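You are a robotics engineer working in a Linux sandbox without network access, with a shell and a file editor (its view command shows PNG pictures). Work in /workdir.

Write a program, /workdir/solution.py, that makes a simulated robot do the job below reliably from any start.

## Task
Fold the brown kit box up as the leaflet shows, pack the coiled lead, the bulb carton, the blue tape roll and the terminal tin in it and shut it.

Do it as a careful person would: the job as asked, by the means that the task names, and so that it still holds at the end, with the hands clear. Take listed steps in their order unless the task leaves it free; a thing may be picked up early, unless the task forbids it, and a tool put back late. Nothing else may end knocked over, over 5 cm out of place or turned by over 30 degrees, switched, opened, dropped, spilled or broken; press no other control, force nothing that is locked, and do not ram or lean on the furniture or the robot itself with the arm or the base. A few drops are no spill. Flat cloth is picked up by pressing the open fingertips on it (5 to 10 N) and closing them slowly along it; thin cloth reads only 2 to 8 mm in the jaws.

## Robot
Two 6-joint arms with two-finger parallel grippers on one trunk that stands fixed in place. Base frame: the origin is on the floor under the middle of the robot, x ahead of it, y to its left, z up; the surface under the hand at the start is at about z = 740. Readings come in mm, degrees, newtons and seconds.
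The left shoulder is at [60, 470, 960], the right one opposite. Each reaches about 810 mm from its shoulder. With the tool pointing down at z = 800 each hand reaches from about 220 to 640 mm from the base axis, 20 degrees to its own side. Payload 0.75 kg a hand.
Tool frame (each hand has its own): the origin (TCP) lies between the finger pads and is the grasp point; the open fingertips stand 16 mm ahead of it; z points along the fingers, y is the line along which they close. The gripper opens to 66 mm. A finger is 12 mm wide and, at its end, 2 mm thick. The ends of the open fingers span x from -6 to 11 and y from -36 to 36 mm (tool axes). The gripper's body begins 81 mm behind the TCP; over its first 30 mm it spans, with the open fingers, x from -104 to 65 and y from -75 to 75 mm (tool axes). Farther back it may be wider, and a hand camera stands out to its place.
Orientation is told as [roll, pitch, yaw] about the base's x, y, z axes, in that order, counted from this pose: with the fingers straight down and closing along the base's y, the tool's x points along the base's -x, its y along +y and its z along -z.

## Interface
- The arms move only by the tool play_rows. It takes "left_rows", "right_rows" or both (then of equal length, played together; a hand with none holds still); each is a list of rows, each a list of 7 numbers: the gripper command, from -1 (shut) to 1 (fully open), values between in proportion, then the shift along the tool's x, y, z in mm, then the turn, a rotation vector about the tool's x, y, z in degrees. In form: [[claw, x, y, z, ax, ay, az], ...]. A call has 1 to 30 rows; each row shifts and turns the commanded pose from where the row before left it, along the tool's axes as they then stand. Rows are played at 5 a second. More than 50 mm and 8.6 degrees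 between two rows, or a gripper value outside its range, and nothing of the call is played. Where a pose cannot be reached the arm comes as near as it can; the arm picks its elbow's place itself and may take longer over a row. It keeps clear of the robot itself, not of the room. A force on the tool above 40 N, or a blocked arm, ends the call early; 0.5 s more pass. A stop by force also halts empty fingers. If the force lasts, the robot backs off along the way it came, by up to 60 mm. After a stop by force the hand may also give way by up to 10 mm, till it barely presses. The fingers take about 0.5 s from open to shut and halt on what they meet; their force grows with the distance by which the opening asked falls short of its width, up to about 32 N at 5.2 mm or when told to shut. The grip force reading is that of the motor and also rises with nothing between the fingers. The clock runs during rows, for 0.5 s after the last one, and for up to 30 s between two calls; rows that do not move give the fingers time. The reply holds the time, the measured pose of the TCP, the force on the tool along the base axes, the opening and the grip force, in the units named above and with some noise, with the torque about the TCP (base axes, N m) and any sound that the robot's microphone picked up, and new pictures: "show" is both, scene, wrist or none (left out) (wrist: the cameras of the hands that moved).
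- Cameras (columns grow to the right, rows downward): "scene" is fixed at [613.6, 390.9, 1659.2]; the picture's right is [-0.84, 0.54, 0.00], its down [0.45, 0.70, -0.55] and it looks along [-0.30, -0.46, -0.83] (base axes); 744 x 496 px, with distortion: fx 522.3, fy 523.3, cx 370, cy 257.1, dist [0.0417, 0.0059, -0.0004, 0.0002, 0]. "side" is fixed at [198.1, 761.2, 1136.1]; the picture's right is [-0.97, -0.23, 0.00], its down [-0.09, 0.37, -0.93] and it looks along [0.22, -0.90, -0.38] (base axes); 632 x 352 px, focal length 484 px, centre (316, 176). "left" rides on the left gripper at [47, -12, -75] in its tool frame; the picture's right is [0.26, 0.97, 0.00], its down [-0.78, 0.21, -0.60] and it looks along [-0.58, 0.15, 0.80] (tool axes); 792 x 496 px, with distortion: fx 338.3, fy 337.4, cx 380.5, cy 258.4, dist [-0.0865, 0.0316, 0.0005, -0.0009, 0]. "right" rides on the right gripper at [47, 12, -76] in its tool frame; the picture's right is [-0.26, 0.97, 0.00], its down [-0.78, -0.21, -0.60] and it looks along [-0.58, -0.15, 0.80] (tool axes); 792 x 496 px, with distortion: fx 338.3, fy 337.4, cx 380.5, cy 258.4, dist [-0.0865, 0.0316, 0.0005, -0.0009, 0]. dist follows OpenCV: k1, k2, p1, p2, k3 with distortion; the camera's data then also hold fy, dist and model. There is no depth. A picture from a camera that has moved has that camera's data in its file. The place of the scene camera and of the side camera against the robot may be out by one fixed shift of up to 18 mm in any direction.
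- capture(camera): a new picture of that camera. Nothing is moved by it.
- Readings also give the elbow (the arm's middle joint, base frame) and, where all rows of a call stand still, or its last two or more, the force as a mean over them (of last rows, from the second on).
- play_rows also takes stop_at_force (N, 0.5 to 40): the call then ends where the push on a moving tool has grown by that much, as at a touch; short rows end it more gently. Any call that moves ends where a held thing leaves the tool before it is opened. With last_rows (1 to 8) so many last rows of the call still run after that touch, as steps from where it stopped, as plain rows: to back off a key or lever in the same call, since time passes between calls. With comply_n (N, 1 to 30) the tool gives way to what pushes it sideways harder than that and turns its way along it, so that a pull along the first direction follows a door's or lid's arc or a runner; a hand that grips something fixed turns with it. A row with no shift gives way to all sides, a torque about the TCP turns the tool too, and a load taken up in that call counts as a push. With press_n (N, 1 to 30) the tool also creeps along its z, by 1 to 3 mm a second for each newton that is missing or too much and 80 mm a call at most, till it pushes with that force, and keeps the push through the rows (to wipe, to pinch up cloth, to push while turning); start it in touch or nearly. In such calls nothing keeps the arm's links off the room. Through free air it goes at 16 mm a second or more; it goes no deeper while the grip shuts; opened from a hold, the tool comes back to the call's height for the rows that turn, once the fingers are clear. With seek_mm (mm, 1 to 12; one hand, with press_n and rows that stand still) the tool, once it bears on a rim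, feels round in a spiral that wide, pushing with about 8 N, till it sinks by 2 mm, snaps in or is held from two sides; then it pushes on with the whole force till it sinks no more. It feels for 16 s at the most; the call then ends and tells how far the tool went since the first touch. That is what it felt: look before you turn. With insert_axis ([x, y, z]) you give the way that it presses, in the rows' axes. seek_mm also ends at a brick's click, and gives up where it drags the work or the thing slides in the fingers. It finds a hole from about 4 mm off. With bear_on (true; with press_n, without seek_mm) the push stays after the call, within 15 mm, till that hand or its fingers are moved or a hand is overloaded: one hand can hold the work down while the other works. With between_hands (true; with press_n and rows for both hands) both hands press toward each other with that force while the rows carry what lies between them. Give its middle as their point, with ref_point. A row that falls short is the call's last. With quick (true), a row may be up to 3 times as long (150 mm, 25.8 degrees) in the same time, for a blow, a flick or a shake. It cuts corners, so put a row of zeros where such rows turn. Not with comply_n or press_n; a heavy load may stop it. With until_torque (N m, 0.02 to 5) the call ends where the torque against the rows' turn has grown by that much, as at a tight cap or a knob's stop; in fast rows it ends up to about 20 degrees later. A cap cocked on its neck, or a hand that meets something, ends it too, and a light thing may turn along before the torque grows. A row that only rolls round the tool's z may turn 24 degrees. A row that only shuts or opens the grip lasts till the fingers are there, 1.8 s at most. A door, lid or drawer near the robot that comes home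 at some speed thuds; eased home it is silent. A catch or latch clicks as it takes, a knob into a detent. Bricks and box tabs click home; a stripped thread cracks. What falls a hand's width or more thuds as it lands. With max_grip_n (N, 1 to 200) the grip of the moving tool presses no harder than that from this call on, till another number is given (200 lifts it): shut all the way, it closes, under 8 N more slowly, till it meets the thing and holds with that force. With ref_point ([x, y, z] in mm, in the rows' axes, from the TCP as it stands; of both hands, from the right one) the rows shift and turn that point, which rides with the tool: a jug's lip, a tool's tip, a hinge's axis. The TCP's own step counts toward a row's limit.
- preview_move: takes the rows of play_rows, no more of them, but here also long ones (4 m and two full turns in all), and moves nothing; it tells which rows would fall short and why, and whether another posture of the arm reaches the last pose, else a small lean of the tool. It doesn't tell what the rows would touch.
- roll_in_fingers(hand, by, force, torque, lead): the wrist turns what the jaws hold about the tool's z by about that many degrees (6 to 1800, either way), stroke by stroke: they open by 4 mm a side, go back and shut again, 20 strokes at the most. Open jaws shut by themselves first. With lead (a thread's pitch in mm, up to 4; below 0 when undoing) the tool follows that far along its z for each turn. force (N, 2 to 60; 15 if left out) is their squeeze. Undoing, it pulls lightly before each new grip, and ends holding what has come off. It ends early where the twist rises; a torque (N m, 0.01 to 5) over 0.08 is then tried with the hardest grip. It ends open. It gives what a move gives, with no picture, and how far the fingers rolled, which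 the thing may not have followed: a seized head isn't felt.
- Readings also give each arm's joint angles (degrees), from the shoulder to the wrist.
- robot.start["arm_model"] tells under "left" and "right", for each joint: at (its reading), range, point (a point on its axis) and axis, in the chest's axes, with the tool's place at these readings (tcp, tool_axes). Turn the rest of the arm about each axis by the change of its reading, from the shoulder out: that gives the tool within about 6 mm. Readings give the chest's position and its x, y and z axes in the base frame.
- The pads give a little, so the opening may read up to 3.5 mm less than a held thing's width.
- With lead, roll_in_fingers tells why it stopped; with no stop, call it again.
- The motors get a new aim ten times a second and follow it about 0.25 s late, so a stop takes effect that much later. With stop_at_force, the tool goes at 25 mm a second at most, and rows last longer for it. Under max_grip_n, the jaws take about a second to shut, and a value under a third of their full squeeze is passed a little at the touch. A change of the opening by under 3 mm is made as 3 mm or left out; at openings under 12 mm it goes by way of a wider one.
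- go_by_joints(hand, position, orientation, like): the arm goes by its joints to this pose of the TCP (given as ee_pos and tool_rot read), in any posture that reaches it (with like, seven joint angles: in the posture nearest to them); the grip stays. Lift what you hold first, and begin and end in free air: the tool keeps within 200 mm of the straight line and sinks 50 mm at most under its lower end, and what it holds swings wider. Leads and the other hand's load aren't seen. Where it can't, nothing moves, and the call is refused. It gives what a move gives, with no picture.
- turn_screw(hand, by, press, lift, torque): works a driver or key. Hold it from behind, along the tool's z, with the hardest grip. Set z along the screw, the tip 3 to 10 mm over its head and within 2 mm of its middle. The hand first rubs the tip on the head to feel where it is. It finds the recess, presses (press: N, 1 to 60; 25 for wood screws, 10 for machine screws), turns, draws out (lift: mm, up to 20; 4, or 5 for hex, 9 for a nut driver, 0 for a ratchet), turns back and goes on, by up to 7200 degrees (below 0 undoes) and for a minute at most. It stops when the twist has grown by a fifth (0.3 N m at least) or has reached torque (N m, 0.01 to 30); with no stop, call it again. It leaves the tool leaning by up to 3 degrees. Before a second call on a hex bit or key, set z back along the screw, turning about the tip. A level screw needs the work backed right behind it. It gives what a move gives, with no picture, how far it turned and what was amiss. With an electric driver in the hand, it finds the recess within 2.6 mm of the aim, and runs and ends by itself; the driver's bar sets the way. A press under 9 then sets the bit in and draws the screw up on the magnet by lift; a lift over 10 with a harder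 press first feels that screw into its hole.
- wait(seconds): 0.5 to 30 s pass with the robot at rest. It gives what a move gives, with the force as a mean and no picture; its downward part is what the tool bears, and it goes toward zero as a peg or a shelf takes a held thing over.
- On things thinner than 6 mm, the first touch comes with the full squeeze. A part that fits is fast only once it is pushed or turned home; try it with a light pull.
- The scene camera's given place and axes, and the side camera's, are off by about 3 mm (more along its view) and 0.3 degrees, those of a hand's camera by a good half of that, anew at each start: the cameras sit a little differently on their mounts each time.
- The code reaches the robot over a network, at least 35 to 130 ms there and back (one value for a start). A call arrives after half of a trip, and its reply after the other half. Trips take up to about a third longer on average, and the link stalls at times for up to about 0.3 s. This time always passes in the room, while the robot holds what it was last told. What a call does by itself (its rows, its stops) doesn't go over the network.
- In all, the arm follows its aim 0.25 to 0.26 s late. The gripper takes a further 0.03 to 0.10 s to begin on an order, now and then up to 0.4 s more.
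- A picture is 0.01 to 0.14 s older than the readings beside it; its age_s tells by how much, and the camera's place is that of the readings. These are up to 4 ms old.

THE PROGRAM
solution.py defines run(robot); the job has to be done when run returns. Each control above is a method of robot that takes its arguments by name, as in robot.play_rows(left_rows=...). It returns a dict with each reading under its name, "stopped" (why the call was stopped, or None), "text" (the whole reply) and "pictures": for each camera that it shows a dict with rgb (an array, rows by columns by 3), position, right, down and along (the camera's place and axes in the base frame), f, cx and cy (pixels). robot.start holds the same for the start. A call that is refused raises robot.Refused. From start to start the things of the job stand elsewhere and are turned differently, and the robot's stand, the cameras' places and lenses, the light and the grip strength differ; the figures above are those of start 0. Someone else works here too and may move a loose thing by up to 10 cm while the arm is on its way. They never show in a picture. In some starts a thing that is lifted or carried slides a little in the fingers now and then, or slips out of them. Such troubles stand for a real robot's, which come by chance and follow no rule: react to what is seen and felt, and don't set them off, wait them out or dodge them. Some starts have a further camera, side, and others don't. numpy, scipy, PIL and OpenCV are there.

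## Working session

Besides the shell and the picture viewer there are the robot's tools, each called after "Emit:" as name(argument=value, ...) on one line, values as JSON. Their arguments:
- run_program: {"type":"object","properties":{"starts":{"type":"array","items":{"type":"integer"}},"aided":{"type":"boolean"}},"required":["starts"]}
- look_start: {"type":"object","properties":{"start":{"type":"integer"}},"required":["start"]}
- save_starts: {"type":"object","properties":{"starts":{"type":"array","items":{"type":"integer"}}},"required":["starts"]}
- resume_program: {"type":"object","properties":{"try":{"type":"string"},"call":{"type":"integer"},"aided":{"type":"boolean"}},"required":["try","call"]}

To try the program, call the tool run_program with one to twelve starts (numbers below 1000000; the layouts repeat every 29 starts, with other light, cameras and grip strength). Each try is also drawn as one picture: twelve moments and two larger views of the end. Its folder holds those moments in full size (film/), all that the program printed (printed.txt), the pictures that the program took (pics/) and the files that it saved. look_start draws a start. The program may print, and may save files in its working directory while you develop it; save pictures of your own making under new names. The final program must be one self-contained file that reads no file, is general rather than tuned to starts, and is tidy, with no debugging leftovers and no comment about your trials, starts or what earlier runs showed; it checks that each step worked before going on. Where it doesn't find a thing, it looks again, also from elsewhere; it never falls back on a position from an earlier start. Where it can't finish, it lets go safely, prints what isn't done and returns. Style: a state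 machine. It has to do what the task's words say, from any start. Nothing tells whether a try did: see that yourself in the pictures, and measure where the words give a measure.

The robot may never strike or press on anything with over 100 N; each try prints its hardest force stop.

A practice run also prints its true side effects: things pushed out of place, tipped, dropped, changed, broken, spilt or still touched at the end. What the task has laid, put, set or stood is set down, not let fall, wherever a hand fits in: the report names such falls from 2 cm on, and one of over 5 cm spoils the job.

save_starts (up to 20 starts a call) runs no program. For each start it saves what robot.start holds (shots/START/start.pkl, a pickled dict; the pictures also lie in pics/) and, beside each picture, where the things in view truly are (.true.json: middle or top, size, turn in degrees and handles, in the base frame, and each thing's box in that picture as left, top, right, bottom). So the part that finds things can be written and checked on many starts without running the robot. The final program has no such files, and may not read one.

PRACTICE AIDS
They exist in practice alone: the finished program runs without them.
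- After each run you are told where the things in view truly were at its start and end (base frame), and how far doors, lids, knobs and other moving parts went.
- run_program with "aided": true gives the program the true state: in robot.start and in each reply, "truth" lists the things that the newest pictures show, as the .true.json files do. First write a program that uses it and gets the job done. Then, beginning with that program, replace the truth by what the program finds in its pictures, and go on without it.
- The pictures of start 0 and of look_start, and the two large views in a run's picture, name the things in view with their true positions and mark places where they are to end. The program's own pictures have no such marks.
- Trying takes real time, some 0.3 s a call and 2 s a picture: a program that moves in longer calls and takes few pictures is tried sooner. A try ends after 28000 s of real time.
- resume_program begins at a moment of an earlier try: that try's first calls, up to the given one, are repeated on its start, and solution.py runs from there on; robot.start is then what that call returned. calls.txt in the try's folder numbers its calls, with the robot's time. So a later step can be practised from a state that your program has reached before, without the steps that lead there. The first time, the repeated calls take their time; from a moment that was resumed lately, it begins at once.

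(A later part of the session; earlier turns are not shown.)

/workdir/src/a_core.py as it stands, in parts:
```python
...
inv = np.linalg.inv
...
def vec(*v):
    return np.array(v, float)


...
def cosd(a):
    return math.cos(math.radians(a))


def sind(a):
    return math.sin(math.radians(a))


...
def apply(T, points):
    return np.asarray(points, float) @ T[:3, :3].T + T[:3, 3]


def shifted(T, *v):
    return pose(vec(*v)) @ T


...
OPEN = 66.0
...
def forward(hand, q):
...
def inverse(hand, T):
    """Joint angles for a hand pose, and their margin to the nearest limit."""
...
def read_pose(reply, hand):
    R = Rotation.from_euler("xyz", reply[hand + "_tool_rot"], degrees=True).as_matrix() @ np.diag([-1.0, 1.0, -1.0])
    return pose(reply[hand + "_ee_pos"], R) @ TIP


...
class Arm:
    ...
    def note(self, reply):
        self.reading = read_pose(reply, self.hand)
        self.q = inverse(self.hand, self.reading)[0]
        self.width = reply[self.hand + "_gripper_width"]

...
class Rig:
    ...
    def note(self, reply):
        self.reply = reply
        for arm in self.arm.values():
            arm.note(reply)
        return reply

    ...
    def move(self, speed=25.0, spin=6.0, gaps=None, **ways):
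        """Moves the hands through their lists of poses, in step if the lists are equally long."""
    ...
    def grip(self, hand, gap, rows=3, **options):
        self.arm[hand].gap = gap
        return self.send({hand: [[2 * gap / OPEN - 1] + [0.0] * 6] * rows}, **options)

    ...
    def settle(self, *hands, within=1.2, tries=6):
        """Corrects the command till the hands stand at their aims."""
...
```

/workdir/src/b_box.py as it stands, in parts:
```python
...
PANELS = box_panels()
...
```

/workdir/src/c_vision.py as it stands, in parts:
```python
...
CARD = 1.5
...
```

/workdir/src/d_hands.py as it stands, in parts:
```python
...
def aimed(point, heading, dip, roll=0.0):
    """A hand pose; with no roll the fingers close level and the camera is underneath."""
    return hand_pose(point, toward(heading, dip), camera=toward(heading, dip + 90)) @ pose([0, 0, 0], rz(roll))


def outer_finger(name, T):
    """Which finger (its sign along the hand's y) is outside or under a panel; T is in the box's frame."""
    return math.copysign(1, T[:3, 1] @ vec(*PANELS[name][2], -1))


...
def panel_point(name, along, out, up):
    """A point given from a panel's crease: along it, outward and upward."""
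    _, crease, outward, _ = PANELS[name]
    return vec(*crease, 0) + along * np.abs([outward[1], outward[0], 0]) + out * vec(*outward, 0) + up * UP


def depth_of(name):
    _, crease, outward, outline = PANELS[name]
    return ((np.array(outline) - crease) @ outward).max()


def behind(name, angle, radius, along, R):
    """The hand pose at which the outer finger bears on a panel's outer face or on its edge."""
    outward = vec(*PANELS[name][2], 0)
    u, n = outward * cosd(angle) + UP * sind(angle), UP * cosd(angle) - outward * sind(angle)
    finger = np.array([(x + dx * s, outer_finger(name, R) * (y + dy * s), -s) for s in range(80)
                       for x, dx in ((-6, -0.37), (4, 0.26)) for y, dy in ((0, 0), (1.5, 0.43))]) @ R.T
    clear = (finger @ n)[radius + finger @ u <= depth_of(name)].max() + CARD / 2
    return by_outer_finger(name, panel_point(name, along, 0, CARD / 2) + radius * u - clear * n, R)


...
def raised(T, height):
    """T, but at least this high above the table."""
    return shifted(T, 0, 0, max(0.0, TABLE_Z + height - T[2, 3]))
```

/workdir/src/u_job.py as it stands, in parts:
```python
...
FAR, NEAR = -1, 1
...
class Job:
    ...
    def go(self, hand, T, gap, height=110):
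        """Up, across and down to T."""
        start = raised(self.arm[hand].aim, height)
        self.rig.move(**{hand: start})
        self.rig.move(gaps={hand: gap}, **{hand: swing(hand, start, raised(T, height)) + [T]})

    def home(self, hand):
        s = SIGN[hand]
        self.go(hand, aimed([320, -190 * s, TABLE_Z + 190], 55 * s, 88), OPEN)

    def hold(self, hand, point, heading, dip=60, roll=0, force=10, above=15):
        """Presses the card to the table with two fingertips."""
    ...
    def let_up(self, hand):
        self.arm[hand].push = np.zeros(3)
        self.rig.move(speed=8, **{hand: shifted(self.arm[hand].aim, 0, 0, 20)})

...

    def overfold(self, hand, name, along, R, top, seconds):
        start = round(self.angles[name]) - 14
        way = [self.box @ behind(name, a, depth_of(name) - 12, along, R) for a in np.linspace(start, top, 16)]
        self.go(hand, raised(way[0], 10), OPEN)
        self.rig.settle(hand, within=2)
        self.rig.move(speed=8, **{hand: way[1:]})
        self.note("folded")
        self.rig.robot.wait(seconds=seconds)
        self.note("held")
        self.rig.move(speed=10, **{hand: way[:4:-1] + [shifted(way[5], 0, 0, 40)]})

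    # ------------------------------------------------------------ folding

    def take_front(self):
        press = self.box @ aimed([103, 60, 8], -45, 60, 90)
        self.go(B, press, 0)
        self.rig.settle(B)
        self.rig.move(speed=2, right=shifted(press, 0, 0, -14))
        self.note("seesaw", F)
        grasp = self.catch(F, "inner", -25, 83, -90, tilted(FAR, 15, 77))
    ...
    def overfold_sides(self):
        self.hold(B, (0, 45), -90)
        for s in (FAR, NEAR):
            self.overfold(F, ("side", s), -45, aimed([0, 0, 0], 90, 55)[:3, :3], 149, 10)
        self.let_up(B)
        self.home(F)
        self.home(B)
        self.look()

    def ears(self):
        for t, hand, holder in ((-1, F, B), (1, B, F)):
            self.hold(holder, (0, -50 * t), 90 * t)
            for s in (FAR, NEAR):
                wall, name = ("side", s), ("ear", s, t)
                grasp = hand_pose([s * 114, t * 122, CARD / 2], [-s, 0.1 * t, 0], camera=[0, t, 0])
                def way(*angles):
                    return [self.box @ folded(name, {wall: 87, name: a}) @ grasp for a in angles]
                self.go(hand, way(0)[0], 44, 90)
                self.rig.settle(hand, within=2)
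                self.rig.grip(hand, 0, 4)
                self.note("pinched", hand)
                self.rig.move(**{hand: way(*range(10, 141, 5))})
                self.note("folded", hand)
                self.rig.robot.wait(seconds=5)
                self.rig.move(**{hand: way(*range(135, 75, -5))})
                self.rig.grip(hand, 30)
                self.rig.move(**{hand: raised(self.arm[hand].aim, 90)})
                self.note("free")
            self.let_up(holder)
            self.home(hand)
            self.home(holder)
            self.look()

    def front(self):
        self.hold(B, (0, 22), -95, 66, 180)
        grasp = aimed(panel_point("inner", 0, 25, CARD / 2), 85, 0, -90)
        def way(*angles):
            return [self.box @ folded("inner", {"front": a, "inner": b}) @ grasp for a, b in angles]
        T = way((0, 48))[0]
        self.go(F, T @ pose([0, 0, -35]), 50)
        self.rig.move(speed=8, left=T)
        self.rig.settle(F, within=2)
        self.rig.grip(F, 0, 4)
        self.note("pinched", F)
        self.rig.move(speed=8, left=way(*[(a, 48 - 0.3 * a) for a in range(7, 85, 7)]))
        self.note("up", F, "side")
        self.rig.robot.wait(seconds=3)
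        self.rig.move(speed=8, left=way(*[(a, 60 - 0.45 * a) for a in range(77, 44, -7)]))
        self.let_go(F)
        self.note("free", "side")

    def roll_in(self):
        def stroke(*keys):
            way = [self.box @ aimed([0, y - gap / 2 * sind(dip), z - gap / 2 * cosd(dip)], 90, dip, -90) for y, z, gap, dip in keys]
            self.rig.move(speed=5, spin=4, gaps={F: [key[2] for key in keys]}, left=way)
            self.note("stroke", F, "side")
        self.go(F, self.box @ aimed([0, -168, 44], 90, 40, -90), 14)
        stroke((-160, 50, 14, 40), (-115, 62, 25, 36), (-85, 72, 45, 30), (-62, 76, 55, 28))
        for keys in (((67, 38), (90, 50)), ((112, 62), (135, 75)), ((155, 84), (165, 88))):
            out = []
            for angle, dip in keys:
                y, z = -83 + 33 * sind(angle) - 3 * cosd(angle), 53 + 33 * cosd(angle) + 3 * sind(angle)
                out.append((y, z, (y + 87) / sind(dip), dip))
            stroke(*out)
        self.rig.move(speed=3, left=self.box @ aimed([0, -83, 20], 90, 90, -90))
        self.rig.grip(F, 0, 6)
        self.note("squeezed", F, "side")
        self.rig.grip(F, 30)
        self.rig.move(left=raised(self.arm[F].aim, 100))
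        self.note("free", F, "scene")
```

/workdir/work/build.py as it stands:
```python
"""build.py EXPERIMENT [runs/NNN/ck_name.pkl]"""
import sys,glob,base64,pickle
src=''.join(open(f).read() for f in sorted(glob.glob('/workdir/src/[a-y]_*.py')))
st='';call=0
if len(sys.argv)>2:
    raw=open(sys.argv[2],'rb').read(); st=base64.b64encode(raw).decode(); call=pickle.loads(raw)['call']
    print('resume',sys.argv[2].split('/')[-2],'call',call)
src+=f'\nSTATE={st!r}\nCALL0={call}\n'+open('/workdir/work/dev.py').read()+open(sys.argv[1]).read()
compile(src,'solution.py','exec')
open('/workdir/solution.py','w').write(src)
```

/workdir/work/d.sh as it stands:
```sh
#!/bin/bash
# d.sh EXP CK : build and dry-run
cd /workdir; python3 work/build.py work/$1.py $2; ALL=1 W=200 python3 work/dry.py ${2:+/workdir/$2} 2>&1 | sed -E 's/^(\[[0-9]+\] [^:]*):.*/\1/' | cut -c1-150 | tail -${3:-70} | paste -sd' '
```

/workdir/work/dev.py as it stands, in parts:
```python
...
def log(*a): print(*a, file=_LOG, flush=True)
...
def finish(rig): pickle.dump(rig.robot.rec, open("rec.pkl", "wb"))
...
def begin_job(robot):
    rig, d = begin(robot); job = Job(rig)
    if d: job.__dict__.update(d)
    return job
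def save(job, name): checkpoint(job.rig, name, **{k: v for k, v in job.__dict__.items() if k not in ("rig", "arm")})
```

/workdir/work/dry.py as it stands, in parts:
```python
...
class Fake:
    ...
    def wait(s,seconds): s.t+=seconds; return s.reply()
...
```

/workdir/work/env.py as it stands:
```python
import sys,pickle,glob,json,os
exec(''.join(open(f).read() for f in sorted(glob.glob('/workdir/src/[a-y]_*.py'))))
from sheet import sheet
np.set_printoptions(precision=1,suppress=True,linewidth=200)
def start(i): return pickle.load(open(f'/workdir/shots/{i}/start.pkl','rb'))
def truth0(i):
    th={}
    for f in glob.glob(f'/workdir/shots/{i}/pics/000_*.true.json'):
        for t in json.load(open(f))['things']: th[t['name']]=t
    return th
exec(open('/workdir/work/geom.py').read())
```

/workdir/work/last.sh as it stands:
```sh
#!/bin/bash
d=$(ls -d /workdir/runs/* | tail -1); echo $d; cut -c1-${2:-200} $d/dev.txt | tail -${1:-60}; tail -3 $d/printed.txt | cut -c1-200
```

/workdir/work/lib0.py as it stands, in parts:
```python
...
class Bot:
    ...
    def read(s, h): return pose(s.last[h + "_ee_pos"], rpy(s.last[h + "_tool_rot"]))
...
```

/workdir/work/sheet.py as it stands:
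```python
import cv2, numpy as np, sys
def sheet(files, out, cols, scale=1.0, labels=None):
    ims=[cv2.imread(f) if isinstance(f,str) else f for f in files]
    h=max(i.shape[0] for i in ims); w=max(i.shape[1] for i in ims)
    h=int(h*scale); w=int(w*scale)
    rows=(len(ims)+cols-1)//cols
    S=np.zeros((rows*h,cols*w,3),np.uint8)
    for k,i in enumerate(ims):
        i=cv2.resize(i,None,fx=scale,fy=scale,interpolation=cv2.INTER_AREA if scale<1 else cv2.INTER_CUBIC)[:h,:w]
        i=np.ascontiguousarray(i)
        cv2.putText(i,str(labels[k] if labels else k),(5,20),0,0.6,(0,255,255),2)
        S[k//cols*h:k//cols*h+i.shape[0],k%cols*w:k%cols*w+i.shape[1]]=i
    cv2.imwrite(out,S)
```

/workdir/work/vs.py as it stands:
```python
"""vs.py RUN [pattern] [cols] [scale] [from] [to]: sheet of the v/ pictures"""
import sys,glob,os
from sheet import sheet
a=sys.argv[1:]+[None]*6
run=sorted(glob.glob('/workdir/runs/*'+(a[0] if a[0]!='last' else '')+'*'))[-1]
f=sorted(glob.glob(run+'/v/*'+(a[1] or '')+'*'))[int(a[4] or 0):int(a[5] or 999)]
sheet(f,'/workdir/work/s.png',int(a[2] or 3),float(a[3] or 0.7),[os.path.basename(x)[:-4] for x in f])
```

View /workdir/work/s.png

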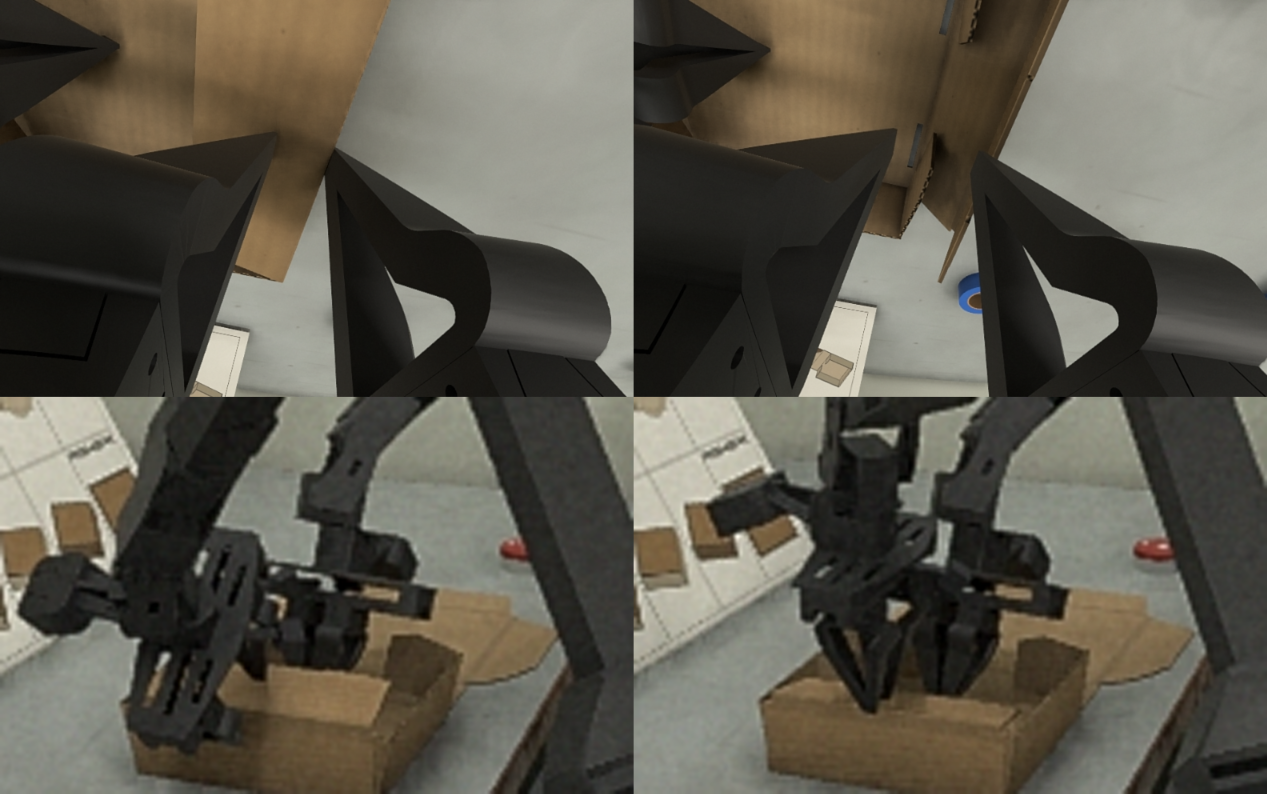

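```bash
cd /workdir; python3 - <<'E'
s=open('src/u_job.py').read()
i=s.index('    def roll_in')
s=s[:i]+'''    def roll_in(self):
        def fingers(front, inner, dip):
            """The hand's pose and opening with one tip behind the front wall and one on the inner wall."""
            foot, wall = vec(-85.7, CARD / 2), vec(-cosd(front), sind(front))
            along, over = vec(sind(inner), cosd(inner)), vec(-cosd(inner), sind(inner))
            upper = foot + 55 * wall + 33 * along + 2 * over
            gap = ((upper - foot) @ (sind(front), cosd(front)) + 1) / cosd(front - (90 - dip) - 90 + 90 - 2 * dip + 2 * dip - 90 + 90)
            return upper, gap, dip
        def key(front, inner, dip):
            foot, wall, inward = vec(-85.7, CARD / 2), vec(-cosd(front), sind(front)), vec(sind(front), cosd(front))
            upper = foot + 55 * wall + 33 * vec(sind(inner), cosd(inner)) + 2 * vec(-cosd(inner), sind(inner))
            return *upper, ((upper - foot) @ inward + 1) / cosd(front - dip), dip
        def stroke(*keys):
            way = [self.box @ aimed([0, y - gap / 2 * sind(dip), z - gap / 2 * cosd(dip)], 90, dip, -90) for y, z, gap, dip in keys]
            self.rig.move(speed=5, spin=4, gaps={F: [key[2] for key in keys]}, left=way)
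            self.note("stroke", F)
        self.go(F, self.box @ aimed([0, -168, 44], 90, 40, -90), 14)
        stroke((-160, 50, 14, 40), (-120, 64, 22, 36), key(76, 45, 32))
        stroke(key(76, 70, 38), key(76, 95, 48))
        stroke(key(78, 120, 60))
        stroke(key(82, 140, 72))
        stroke(key(87, 160, 84))
        self.rig.move(speed=3, left=self.box @ aimed([0, -83, 22], 90, 90, -90))
        self.rig.grip(F, 0, 6)
        self.note("squeezed", F, "side")
        self.rig.grip(F, 30)
        self.rig.move(left=raised(self.arm[F].aim, 100))
        self.note("free", F, "scene")
'''
i=s.index('        def fingers(front'); j=s.index('        def key(front')
s=s[:i]+s[j:]
open('src/u_job.py','w').write(s)
E
cat > work/e17.py <<'E'
def run(robot):
    job = begin_job(robot)
    try:
        job.roll_in(); save(job, "rolled")
    except Trouble as e: log("TROUBLE", e)
    finish(job.rig)
E
work/d.sh e17 runs/026_start5/ck_front.pkl
```

```text
resume 026_start5 call 226
[230] stroke [232] stroke [234] stroke [236] stroke [238] stroke    DRY {'l.rail~other.cam': 6.8}    DRY {'l.rail~other.cam': 6.8} [242] squeezed    DRY {'l.rail~other.cam': 6.8} [246] free CHECKPOINT rolled 246 
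```

Emit:
resume_program(try="026_start5", call=226, aided=true)

```text
start 5: the program ran to its end; ended at 465 s after 11 calls; force stops 1, the hardest at 40 N; side effects: kit box roll is still touched; kit box inner is still touched; picture: runs/027_start5/film.png
truly, at the start (base frame, mm): brown kit box middle [413.0, 9.0, 741.0], turned 179.0 degrees; coiled lead middle [277.0, 240.0, 750.0], turned 178.0 degrees; brown kit box inside top [413.0, 8.0, 742.0], turned 179.0 degrees; bulb carton middle [526.0, 295.0, 754.0], turned -119.0 degrees; blue tape roll middle [604.0, 184.0, 749.0], turned 116.0 degrees; terminal tin middle [328.0, -432.0, 750.0], turned 172.0 degrees; brown kit box right back ear middle [299.0, -101.0, 741.0], turned to 0.0 degrees (shut 90.0, open 0.0); brown kit box back wall middle [411.0, -103.0, 741.0], turned to -0.0 degrees (shut 90.0, open 0.0); brown kit box inner wall middle [416.0, 179.0, 741.0], turned to -0.0 degrees (shut 90.0, open 0.0); brown kit box right side middle [300.0, 11.0, 741.0], turned to -0.0 degrees (shut 90.0, open 0.0); brown kit box right lid wing middle [306.0, -212.0, 741.0], turned to 0.0 degrees (shut 90.0, open 0.0); brown kit box wall top middle [415.0, 150.0, 741.0], turned to -0.0 degrees (shut 90.0, open 0.0); brown kit box lid middle [409.0, -210.0, 741.0], turned to 0.0 degrees (shut 90.0, open 0.0); brown kit box front wall middle [415.0, 121.0, 741.0], turned to -0.0 degrees (shut 90.0, open 0.0); brown kit box left front ear middle [527.0, 119.0, 741.0], turned to -0.0 degrees (shut 90.0, open 0.0); brown kit box left back ear middle [524.0, -104.0, 741.0], turned to 0.0 degrees (shut 90.0, open 0.0)
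truly, at the end (base frame, mm): brown kit box middle [395.0, -1.0, 741.0], turned 178.0 degrees; coiled lead middle [277.0, 240.0, 750.0], turned 178.0 degrees; brown kit box inside top [395.0, -2.0, 742.0], turned 178.0 degrees; bulb carton middle [526.0, 295.0, 754.0], turned -119.0 degrees; blue tape roll middle [604.0, 184.0, 749.0], turned 116.0 degrees; terminal tin middle [328.0, -432.0, 750.0], turned 172.0 degrees; brown kit box wall top middle [397.0, 82.0, 797.0], turned to 9.4 degrees (shut 90.0, open 0.0); brown kit box inner wall middle [397.0, 55.0, 800.0], turned to 76.5 degrees (shut 90.0, open 0.0); brown kit box front wall middle [397.0, 83.0, 768.0], turned to 92.8 degrees (shut 90.0, open 0.0); brown kit box left front ear middle [460.0, 73.0, 772.0], turned to 104.6 degrees (shut 90.0, open 0.0); brown kit box back wall middle [392.0, -113.0, 741.0], turned to 0.1 degrees (shut 90.0, open 0.0); brown kit box left back ear middle [456.0, -90.0, 772.0], turned to 80.1 degrees (shut 90.0, open 0.0); brown kit box right front ear middle [334.0, 76.0, 772.0], turned to 104.7 degrees (shut 90.0, open 0.0); brown kit box right back ear middle [329.0, -87.0, 772.0], turned to 79.1 degrees (shut 90.0, open 0.0); brown kit box left side middle [486.0, -3.0, 767.0], turned to 79.4 degrees (shut 90.0, open 0.0); brown kit box right side middle [304.0, 2.0, 767.0], turned to 79.5 degrees (shut 90.0, open 0.0)
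truly, parts that move: brown kit box right back ear turns from 90 (shut) to 0 (open) degrees: 0 at the start, 0 to 79.2 on the way, 79.1 at the end; brown kit box back wall turns from 90 (shut) to 0 (open) degrees: -0 at the start, -0 to 0.1 on the way, 0.1 at the end; brown kit box inner wall turns from 90 (shut) to 0 (open) degrees: -0 at the start, -0 to 76.5 on the way, 76.5 at the end; brown kit box right side turns from 90 (shut) to 0 (open) degrees: -0 at the start, -0 to 82.6 on the way, 79.5 at the end; brown kit box right lid wing turns from 90 (shut) to 0 (open) degrees: 0 at the start, 0 to 0.1 on the way, 0.1 at the end; brown kit box wall top turns from 90 (shut) to 0 (open) degrees: -0 at the start, -0.2 to 13.1 on the way, 9.4 at the end; brown kit box lid turns from 90 (shut) to 0 (open) degrees: 0 at the start, -0.1 to 0 on the way, -0.1 at the end; brown kit box front wall turns from 90 (shut) to 0 (open) degrees: -0 at the start, -0 to 93.3 on the way, 92.8 at the end
```

```bash
cd /workdir; work/last.sh 200 | cut -c1-150; cd work; python3 vs.py last "" 3 0.55
```

```text
/workdir/runs/027_start5
[230] stroke: box [394.0, 1.0, 741.0] 179.0 tilt 0 | LS=74 RS=76 LFE=87 RFE=87 LBE=80 RBE=79 FW=82 WT=3 IW=44
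       L at [ -4.  -90.2  63. ] miss [-4.  -2.7  0.8] w 39.5 R at [-3.4 20.4  3.5] miss [-3.4 -1.6  2. ] w 0.0
[232] stroke: box [394.0, 1.0, 741.0] 179.0 tilt 0 | LS=76 RS=77 LFE=103 RFE=100 LBE=80 RBE=79 FW=91 WT=8 IW=69
       L at [ -4.4 -73.5  52.4] miss [-4.4  6.3 11.7] w 38.0 R at [-3.4 20.4  3.5] miss [-3.4 -1.6  2. ] w 0.0
[234] stroke: box [394.0, 0.0, 741.0] 179.0 tilt 0 | LS=77 RS=78 LFE=107 RFE=104 LBE=80 RBE=79 FW=93 WT=13 IW=66
       L at [ -6.3 -72.2  54.6] miss [-6.3  7.6 21.9] w 29.5 R at [-4.  21.2  3.3] miss [-4.  -0.8  1.8] w 0.0
[236] stroke: box [394.0, 0.0, 741.0] 179.0 tilt 0 | LS=78 RS=78 LFE=107 RFE=105 LBE=80 RBE=79 FW=93 WT=9 IW=74
       L at [ -6.9 -71.8  56.1] miss [-6.9  8.5 28.1] w 25.5 R at [-4.3 21.5  3.3] miss [-4.3 -0.5  1.8] w 0.0
   STOPPED 237 stopped in row 3 (left hand): the force on the tool passed its limit at 40 N (the readings are from after the stop); the commanded pose
TROUBLE stopped in row 3 (left hand): the force on the tool passed its limit at 40 N (the readings are from after the stop); the commanded pose is now
```

View /workdir/work/s.png

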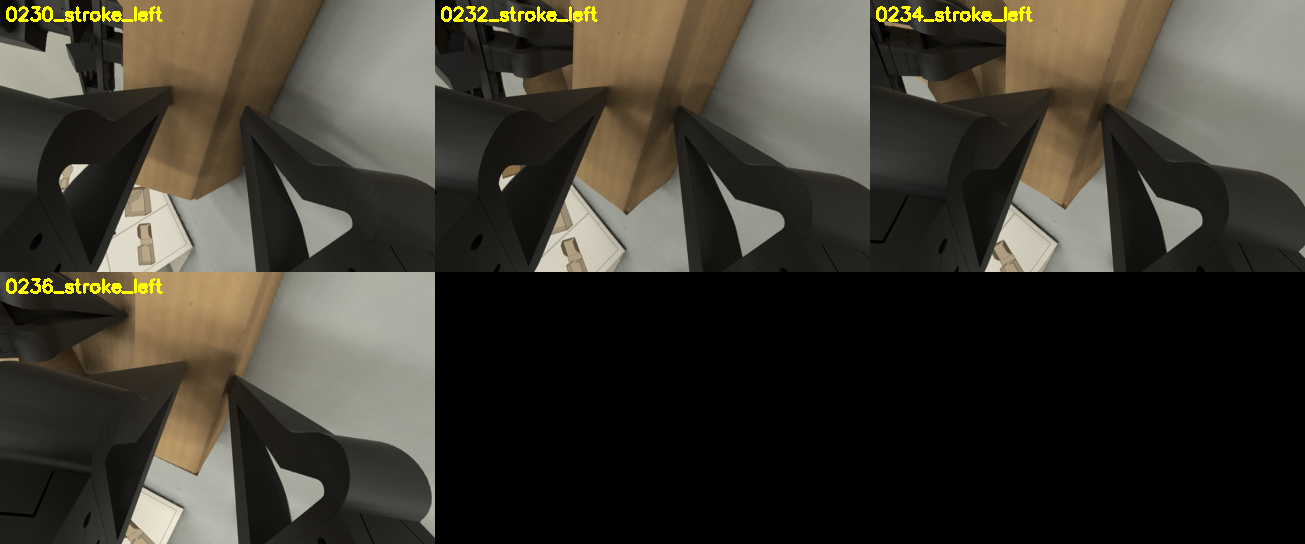

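```bash
cd /workdir; cat > work/e18.py <<'E'
def run(robot):
    job = begin_job(robot); self = job
    try:
        self.hold(B, (0, 50), -90)
        for s in (NEAR, FAR):
            name = ("side", s); R = aimed([0, 0, 0], 90, 55)[:3, :3]
            def way(a, b): return [self.box @ behind(name, x, depth_of(name) - 10, -45, R) for x in np.arange(a, b + 1, 5)]
            self.go(F, raised(way(30, 30)[0], 10), OPEN)
            self.rig.settle(F, within=2)
            self.rig.move(speed=8, left=way(35, 150))
            for a in (150, 160, 170, 180):
                self.rig.move(speed=4, left=way(a, a))
                r = self.rig.robot.wait(seconds=2); self.rig.note(r)
                self.note(f"cmd{a}", F); log("      force", r["left_contact_force"])
            self.rig.robot.wait(seconds=10 if s == NEAR else 25)
            self.note("held")
            self.rig.move(speed=10, left=way(70, 170)[::-1] + [shifted(way(70, 70)[0], 0, 0, 40)])
            self.note("free", F)
        self.let_up(B)
        self.home(F)
        self.home(B)
        self.look()
        save(job, "sides")
    except Trouble as e: log("TROUBLE", e)
    finish(job.rig)
E
work/d.sh e18 runs/025_start5/ck_raised.pkl
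```

```text
resume 025_start5 call 113
[135] cmd150 [138] cmd160 [141] cmd170 [144] cmd180 [145] held [147] free [159] cmd150 [162] cmd160 [165] cmd170 [168] cmd180 [169] held [171] free [176] look CHECKPOINT sides 176 
```

Emit:
resume_program(try="025_start5", call=113, aided=true)

```text
start 5: the program ran to its end; ended at 314 s after 49 calls; force stops 0; side effects: none; picture: runs/028_start5/film.png
truly, at the start (base frame, mm): brown kit box middle [413.0, 9.0, 741.0], turned 179.0 degrees; coiled lead middle [277.0, 240.0, 750.0], turned 178.0 degrees; brown kit box inside top [413.0, 8.0, 742.0], turned 179.0 degrees; bulb carton middle [526.0, 295.0, 754.0], turned -119.0 degrees; blue tape roll middle [604.0, 184.0, 749.0], turned 116.0 degrees; terminal tin middle [328.0, -432.0, 750.0], turned 172.0 degrees; brown kit box right back ear middle [299.0, -101.0, 741.0], turned to 0.0 degrees (shut 90.0, open 0.0); brown kit box back wall middle [411.0, -103.0, 741.0], turned to -0.0 degrees (shut 90.0, open 0.0); brown kit box inner wall middle [416.0, 179.0, 741.0], turned to -0.0 degrees (shut 90.0, open 0.0); brown kit box right side middle [300.0, 11.0, 741.0], turned to -0.0 degrees (shut 90.0, open 0.0); brown kit box right lid wing middle [306.0, -212.0, 741.0], turned to 0.0 degrees (shut 90.0, open 0.0); brown kit box wall top middle [415.0, 150.0, 741.0], turned to -0.0 degrees (shut 90.0, open 0.0); brown kit box lid middle [409.0, -210.0, 741.0], turned to 0.0 degrees (shut 90.0, open 0.0); brown kit box front wall middle [415.0, 121.0, 741.0], turned to -0.0 degrees (shut 90.0, open 0.0); brown kit box left front ear middle [527.0, 119.0, 741.0], turned to -0.0 degrees (shut 90.0, open 0.0); brown kit box left back ear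 middle [524.0, -104.0, 741.0], turned to 0.0 degrees (shut 90.0, open 0.0)
truly, at the end (base frame, mm): brown kit box middle [387.0, 1.0, 741.0], turned 180.0 degrees; coiled lead middle [277.0, 240.0, 750.0], turned 178.0 degrees; brown kit box inside top [387.0, 0.0, 742.0], turned 180.0 degrees; bulb carton middle [526.0, 295.0, 754.0], turned -119.0 degrees; blue tape roll middle [604.0, 184.0, 749.0], turned 116.0 degrees; terminal tin middle [328.0, -432.0, 750.0], turned 172.0 degrees; brown kit box right front ear middle [285.0, 106.0, 770.0], turned to -40.9 degrees (shut 90.0, open 0.0); brown kit box inner wall middle [387.0, 165.0, 758.0], turned to 37.2 degrees (shut 90.0, open 0.0); brown kit box right back ear middle [283.0, -101.0, 770.0], turned to -45.9 degrees (shut 90.0, open 0.0); brown kit box right lid wing middle [284.0, -222.0, 741.0], turned to 0.1 degrees (shut 90.0, open 0.0); brown kit box lid middle [386.0, -218.0, 741.0], turned to -0.0 degrees (shut 90.0, open 0.0); brown kit box wall top middle [387.0, 142.0, 742.0], turned to 1.0 degrees (shut 90.0, open 0.0); brown kit box front wall middle [387.0, 113.0, 741.0], turned to 0.2 degrees (shut 90.0, open 0.0); brown kit box back wall middle [387.0, -111.0, 741.0], turned to 0.0 degrees (shut 90.0, open 0.0); brown kit box lid flap middle [386.0, -321.0, 741.0], turned to 0.0 degrees (shut 90.0, open 0.0); brown kit box left front ear middle [488.0, 108.0, 769.0], turned to -35.6 degrees (shut 90.0, open 0.0)
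truly, parts that move: brown kit box right back ear turns from 90 (shut) to 0 (open) degrees: 0 at the start, -80.2 to 1 on the way, -45.9 at the end; brown kit box back wall turns from 90 (shut) to 0 (open) degrees: -0 at the start, -0 to 5 on the way, 0 at the end; brown kit box inner wall turns from 90 (shut) to 0 (open) degrees: -0 at the start, -0 to 45.6 on the way, 37.2 at the end; brown kit box right side turns from 90 (shut) to 0 (open) degrees: -0 at the start, -2.1 to 162.3 on the way, 97 at the end; brown kit box right lid wing turns from 90 (shut) to 0 (open) degrees: 0 at the start, 0 to 0.1 on the way, 0.1 at the end; brown kit box wall top turns from 90 (shut) to 0 (open) degrees: -0 at the start, -0 to 14.3 on the way, 1 at the end; brown kit box lid turns from 90 (shut) to 0 (open) degrees: 0 at the start, -0.2 to 0.4 on the way, -0 at the end; brown kit box front wall turns from 90 (shut) to 0 (open) degrees: -0 at the start, -0 to 6.4 on the way, 0.2 at the end
```

```bash
cd /workdir; work/last.sh 200 | cut -c1-130; cd work; python3 vs.py last "" 4 0.45
```

```text
/workdir/runs/028_start5
[127] cmd150: box [384.0, 5.0, 741.0] 179.0 tilt 0 | LS=47 RS=140 RFE=-9 RBE=-9 IW=37
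       L at [ 27.1 -38.   24.5] miss [8.4 7.  0.6] w 66.0 R at [-3.1 47.8  3.5] miss [-3.1 -2.2  2. ] w 0.0
      force [-7.0, 5.7, 7.0]
[130] cmd160: box [385.0, 4.0, 741.0] 179.0 tilt 0 | LS=47 RS=149 RFE=-28 RBE=-28 IW=37
       L at [ 23.5 -37.8  20.4] miss [8.3 7.2 2.7] w 66.0 R at [-3.9 48.2  3.2] miss [-3.9 -1.8  1.7] w 0.0
      force [-10.0, 9.7, 12.7]
[133] cmd170: box [386.0, 4.0, 741.0] 179.0 tilt 0 | LS=47 RS=160 RFE=-73 RBE=-73 IW=37
       L at [ 19.6 -37.2  15. ] miss [6.8 7.8 4.1] w 66.0 R at [-4.8 48.5  3.3] miss [-4.8 -1.5  1.8] w 0.0
      force [-8.3, 7.7, 11.3]
[136] cmd180: box [387.0, 2.0, 741.0] 180.0 tilt 0 | LS=47 RS=162 RFE=-72 RBE=-80 IW=37
       L at [ 17.3 -36.1  13.5] miss [5.6 8.9 9.7] w 66.0 R at [-6.6 50.   3.2] miss [-6.6 -0.   1.7] w 0.0
      force [-13.3, 15.8, 24.0]
[137] held: box [389.0, 1.0, 741.0] 180.0 tilt 0 | LS=47 RS=162 RFE=-72 RBE=-80 IW=37
       L at [ 17.3 -36.1  13.5] miss [5.6 8.9 9.7] w 66.0 R at [-6.6 50.   3.2] miss [-6.6 -0.   1.7] w 0.0
[139] free: box [389.0, 1.0, 741.0] 180.0 tilt 0 | LS=47 RS=97 RFE=-41 RBE=-46 IW=37
       L at [ 71.4 -45.4  78.2] miss [-0.1 -0.4 -0.1] w 66.0 R at [-7.7 50.8  3.3] miss [-7.7  0.8  1.8] w 0.0
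[145] cmd150: box [389.0, 2.0, 741.0] 180.0 tilt 0 | LS=138 RS=97 LFE=-4 RFE=-41 LBE=-4 RBE=-46 IW=37
       L at [-29.2 -48.5  30.8] miss [-10.6  -3.5   6.9] w 66.0 R at [-7.9 50.5  3.3] miss [-7.9  0.5  1.8] w 0.0
      force [3.1, -0.3, 6.3]
[148] cmd160: box [389.0, 2.0, 741.0] 180.0 tilt 0 | LS=142 RS=97 LFE=-13 RFE=-41 LBE=-13 RBE=-46 IW=37
       L at [-28.5 -47.7  27.1] miss [-13.3  -2.7   9.4] w 66.0 R at [-7.9 50.5  3.3] miss [-7.9  0.5  1.8] w 0.0
      force [3.1, 0.6, 8.4]
[151] cmd170: box [389.0, 2.0, 741.0] 180.0 tilt 0 | LS=146 RS=97 LFE=-22 RFE=-41 LBE=-22 RBE=-46 IW=37
       L at [-29.1 -46.9  23.6] miss [-16.2  -1.9  12.7] w 66.0 R at [-7.9 50.5  3.3] miss [-7.9  0.5  1.8] w 0.0
      force [4.1, -0.8, 9.8]
[154] cmd180: box [389.0, 2.0, 741.0] 180.0 tilt 0 | LS=155 RS=97 LFE=-52 RFE=-41 LBE=-52 RBE=-46 IW=37
       L at [-28.9 -45.8  17.1] miss [-17.2  -0.8  13.4] w 66.0 R at [-8.  50.4  3.3] miss [-8.   0.4  1.8] w 0.0
      force [3.3, 0.6, 13.5]
[155] held: box [388.0, 2.0, 741.0] 180.0 tilt 0 | LS=159 RS=97 LFE=-64 RFE=-41 LBE=-70 RBE=-46 IW=37
       L at [-28.9 -45.8  17.1] miss [-17.2  -0.8  13.4] w 66.0 R at [-8.  50.4  3.3] miss [-8.   0.4  1.8] w 0.0
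[157] free: box [388.0, 2.0, 741.0] 180.0 tilt 0 | LS=95 RS=97 LFE=-36 RFE=-41? LBE=-39 RBE=-46 IW=37
       L at [-74.1 -44.7  80.9] miss [-2.6  0.3  2.6] w 66.0 R at [-7.6 50.1  3.4] miss [-7.6  0.1  1.9] w 0.0
[162] look: box [387.0, 1.0, 741.0] 180.0 tilt 0 | LS=95? RS=97? LFE=-36 RFE=-41 LBE=-39? RBE=-46 IW=37
CHECKPOINT sides 162
```

View /workdir/work/s.png

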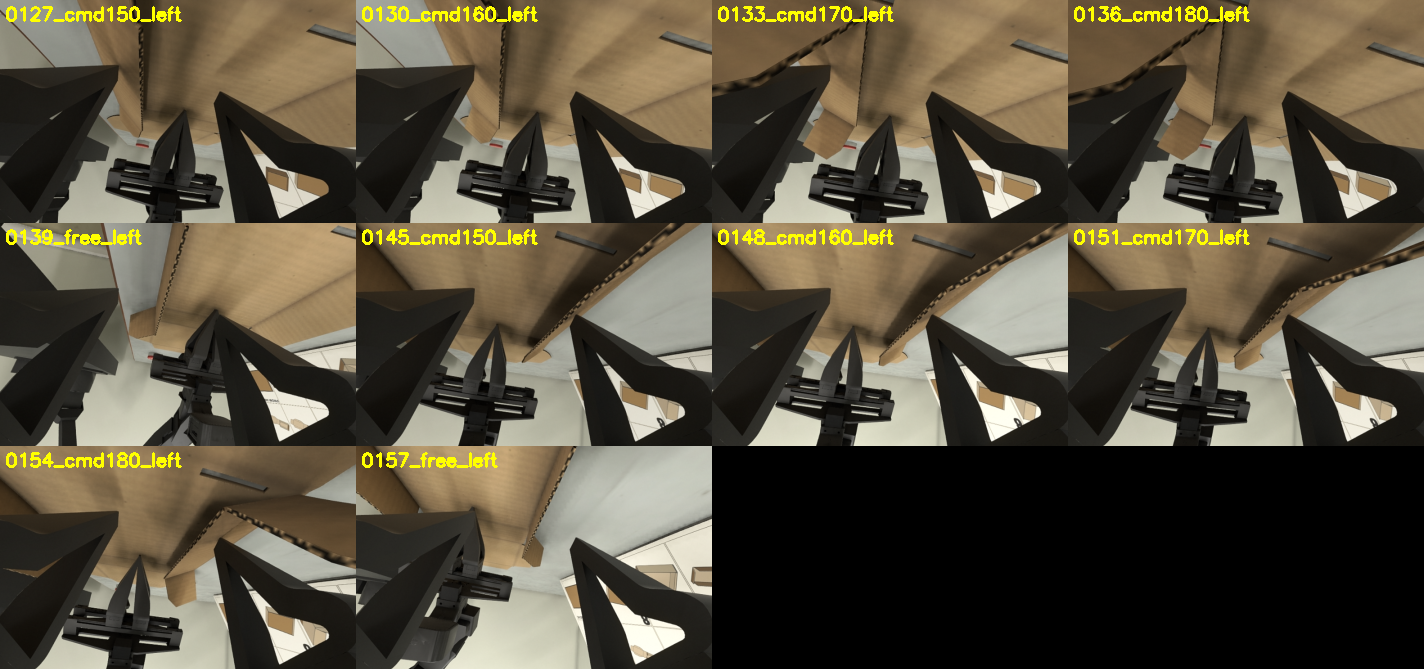

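```bash
cd /workdir; cat >> src/d_hands.py <<'E'


def pressed_angle(name, T):
    """The angle to which the open hand at T (in the box's frame) has pressed a panel with its outer finger."""
    points = apply(T, finger_face(outer_finger(name, T)) + [0, outer_finger(name, T) * OPEN / 2, 0]) - panel_point(name, 0, 0, CARD / 2)
    out, up = points @ vec(*PANELS[name][2], 0), points[:, 2]
    radius = np.hypot(out, up)
    angles = np.degrees(np.arctan2(up, out) + CARD / 2 / radius)
    return angles[radius <= max(depth_of(name), radius.min())].max()
E
python3 - <<'E'
s=open('/workdir/src/d_hands.py').read()
old=s[s.index("    finger = np.array([(x + dx"):s.index("    clear = ")]
s=s.replace(old,"    finger = finger_face(outer_finger(name, R)) @ R.T\n")
s=s.replace('''def behind(''','''def finger_face(side):
    """Points along the edges of a finger, from its end."""
    return np.array([(x + dx * s, side * (y + dy * s), -s) for s in range(80)
                     for x, dx in ((-6, -0.37), (4, 0.26)) for y, dy in ((0, 0), (1.5, 0.43))])


def behind(''')
open('/workdir/src/d_hands.py','w').write(s)
E
cd work; cat > t.py <<'E'
from env import *
ck=pickle.load(open('/workdir/runs/025_start5/ck_raised.pkl','rb')); off=ck['arms']['left']['offset']; box=ck['data']['box']
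for n,k,kw,r in pickle.load(open('/workdir/runs/028_start5/rec.pkl','rb')):
    if k=='wait':
        T=forward('left',inverse('left',read_pose(r,'left'))[0]+off)
        print(n,round(pressed_angle(("side",1 if n<140 else -1),inv(box)@T),1))
E
python3 t.py
```

```text
126 141.6
129 150.3
132 161.0
135 164.3
137 164.3
144 131.5
147 136.1
150 139.5
153 149.4
155 154.8
```

```bash
cd /workdir; python3 - <<'E'
s=open('src/u_job.py').read()
i=s.index('    def overfold(self'); j=s.index('    # ------------------------------------------------------------ folding')
s=s[:i]+'''    def overfold(self, hand, name, along, R, goal, seconds):
        """Presses a raised panel far beyond upright, so that it springs back to upright."""
        def way(start, end):
            return [self.box @ behind(name, a, depth_of(name) - 11, along, R)
                    for a in np.linspace(start, end, 2 + int(abs(end - start) / 8))]
        start, aim = self.angles[name] - 14, goal
        self.go(hand, raised(way(start, start)[0], 10), OPEN)
        self.rig.settle(hand, within=2)
        self.rig.move(speed=8, **{hand: way(start, aim)[1:]})
        for _ in range(5):
            short = goal - pressed_angle(name, inv(self.box) @ self.arm[hand].at)
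            if short < 2.5:
                break
            aim += min(short, 8)
            self.rig.move(speed=4, **{hand: way(aim, aim)})
        self.note("folded")
        self.rig.note(self.rig.robot.wait(seconds=seconds))
        self.note(f"held {aim:.0f} {pressed_angle(name, inv(self.box) @ self.arm[hand].at):.0f}")
        self.rig.move(speed=10, **{hand: way(aim, 75) + [raised(way(75, 75)[0], 90)]})

'''+s[j:]
s=s.replace('self.hold(B, (0, 45), -90)','self.hold(B, (0, 50), -90)').replace('[:3, :3], 149, 10)','[:3, :3], 155, 10)')
s=s.replace("self.go(hand, way(0)[0], 44, 90)","self.go(hand, way(-25)[0], OPEN, 90)").replace("{wall: 87, name: a}","{wall: 89, name: a}").replace("range(10, 141, 5)","range(-20, 141, 5)")
s=s.replace("key(76, 45, 32))","key(85, 45, 30))").replace("stroke(key(76, 70, 38), key(76, 95, 48))","stroke(key(88, 70, 38), key(88, 95, 48))").replace("key(78, 120, 60)","key(88, 120, 60)").replace("key(82, 140, 72)","key(88, 140, 72)").replace("key(87, 160, 84)","key(89, 160, 84)")
s=s.replace("self.hold(B, (0, 22), -95, 66, 180)","self.hold(B, (0, 26), -95, 66, 180)")
open('src/u_job.py','w').write(s)
E
cat > work/e18.py <<'E'
def run(robot):
    job = begin_job(robot); self = job
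    try:
        job.overfold_sides(); save(job, "sides")
        job.ears(); save(job, "ears")
        job.front(); save(job, "front")
        job.roll_in(); save(job, "rolled")
    except Trouble as e: log("TROUBLE", e)
    finish(job.rig)
E
work/d.sh e18 runs/025_start5/ck_raised.pkl
```

```text
resume 025_start5 call 113
[132] folded [133] held 155 172 [143] folded [144] held 155 162 [150] look CHECKPOINT sides 150 [170] pinched [173] folded [177] free [187] pinched [190] folded [194] free [199] look [219] pinched [222] folded [226] free [236] pinched [239] folded [243] free [248] look CHECKPOINT ears 248 [270] pinched [273] up [278] free CHECKPOINT front 278 [282] stroke [284] stroke [286] stroke [288] stroke [290] stroke [294] squeezed [298] free CHECKPOINT rolled 298 
```

Emit:
resume_program(try="025_start5", call=113, aided=true)

```text
start 5: the program ran to its end; ended at 495 s after 151 calls; force stops 0; side effects: kit box is still touched; picture: runs/029_start5/film.png
truly, at the start (base frame, mm): brown kit box middle [413.0, 9.0, 741.0], turned 179.0 degrees; coiled lead middle [277.0, 240.0, 750.0], turned 178.0 degrees; brown kit box inside top [413.0, 8.0, 742.0], turned 179.0 degrees; bulb carton middle [526.0, 295.0, 754.0], turned -119.0 degrees; blue tape roll middle [604.0, 184.0, 749.0], turned 116.0 degrees; terminal tin middle [328.0, -432.0, 750.0], turned 172.0 degrees; brown kit box right back ear middle [299.0, -101.0, 741.0], turned to 0.0 degrees (shut 90.0, open 0.0); brown kit box back wall middle [411.0, -103.0, 741.0], turned to -0.0 degrees (shut 90.0, open 0.0); brown kit box inner wall middle [416.0, 179.0, 741.0], turned to -0.0 degrees (shut 90.0, open 0.0); brown kit box right side middle [300.0, 11.0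, 741.0], turned to -0.0 degrees (shut 90.0, open 0.0); brown kit box right lid wing middle [306.0, -212.0, 741.0], turned to 0.0 degrees (shut 90.0, open 0.0); brown kit box wall top middle [415.0, 150.0, 741.0], turned to -0.0 degrees (shut 90.0, open 0.0); brown kit box lid middle [409.0, -210.0, 741.0], turned to 0.0 degrees (shut 90.0, open 0.0); brown kit box front wall middle [415.0, 121.0, 741.0], turned to -0.0 degrees (shut 90.0, open 0.0); brown kit box left front ear middle [527.0, 119.0, 741.0], turned to -0.0 degrees (shut 90.0, open 0.0); brown kit box left back ear middle [524.0, -104.0, 741.0], turned to 0.0 degrees (shut 90.0, open 0.0)
truly, at the end (base frame, mm): brown kit box middle [385.0, 3.0, 741.0], turned 180.0 degrees; coiled lead middle [277.0, 240.0, 750.0], turned 178.0 degrees; brown kit box inside top [385.0, 2.0, 742.0], turned 180.0 degrees; bulb carton middle [526.0, 295.0, 754.0], turned -119.0 degrees; blue tape roll middle [604.0, 184.0, 749.0], turned 116.0 degrees; terminal tin middle [328.0, -432.0, 750.0], turned 172.0 degrees; brown kit box inner wall middle [385.0, 100.0, 801.0], turned to 71.2 degrees (shut 90.0, open 0.0); brown kit box back wall middle [385.0, -109.0, 741.0], turned to 0.1 degrees (shut 90.0, open 0.0); brown kit box left back ear middle [444.0, -85.0, 768.0], turned to 79.4 degrees (shut 90.0, open 0.0); brown kit box right back ear middle [326.0, -84.0, 768.0], turned to 79.8 degrees (shut 90.0, open 0.0); brown kit box wall top middle [385.0, 122.0, 785.0], turned to 27.4 degrees (shut 90.0, open 0.0); brown kit box left side middle [473.0, 3.0, 768.0], turned to 87.9 degrees (shut 90.0, open 0.0); brown kit box right side middle [298.0, 3.0, 768.0], turned to 87.9 degrees (shut 90.0, open 0.0); brown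 kit box front wall middle [385.0, 105.0, 762.0], turned to 51.5 degrees (shut 90.0, open 0.0); brown kit box right front ear middle [327.0, 88.0, 768.0], turned to 86.0 degrees (shut 90.0, open 0.0); brown kit box lid middle [385.0, -216.0, 741.0], turned to -0.1 degrees (shut 90.0, open 0.0)
truly, parts that move: brown kit box right back ear turns from 90 (shut) to 0 (open) degrees: 0 at the start, -73.1 to 140.1 on the way, 79.8 at the end; brown kit box back wall turns from 90 (shut) to 0 (open) degrees: -0 at the start, -0.4 to 0.7 on the way, 0.1 at the end; brown kit box inner wall turns from 90 (shut) to 0 (open) degrees: -0 at the start, -0 to 123.7 on the way, 71.2 at the end; brown kit box right side turns from 90 (shut) to 0 (open) degrees: -0 at the start, -0 to 160.1 on the way, 87.9 at the end; brown kit box right lid wing turns from 90 (shut) to 0 (open) degrees: 0 at the start, 0 to 0.1 on the way, 0.1 at the end; brown kit box wall top turns from 90 (shut) to 0 (open) degrees: -0 at the start, -0.2 to 55.9 on the way, 27.4 at the end; brown kit box lid turns from 90 (shut) to 0 (open) degrees: 0 at the start, -0.3 to 0 on the way, -0.1 at the end; brown kit box front wall turns from 90 (shut) to 0 (open) degrees: -0 at the start, -0 to 90.6 on the way, 51.5 at the end
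```

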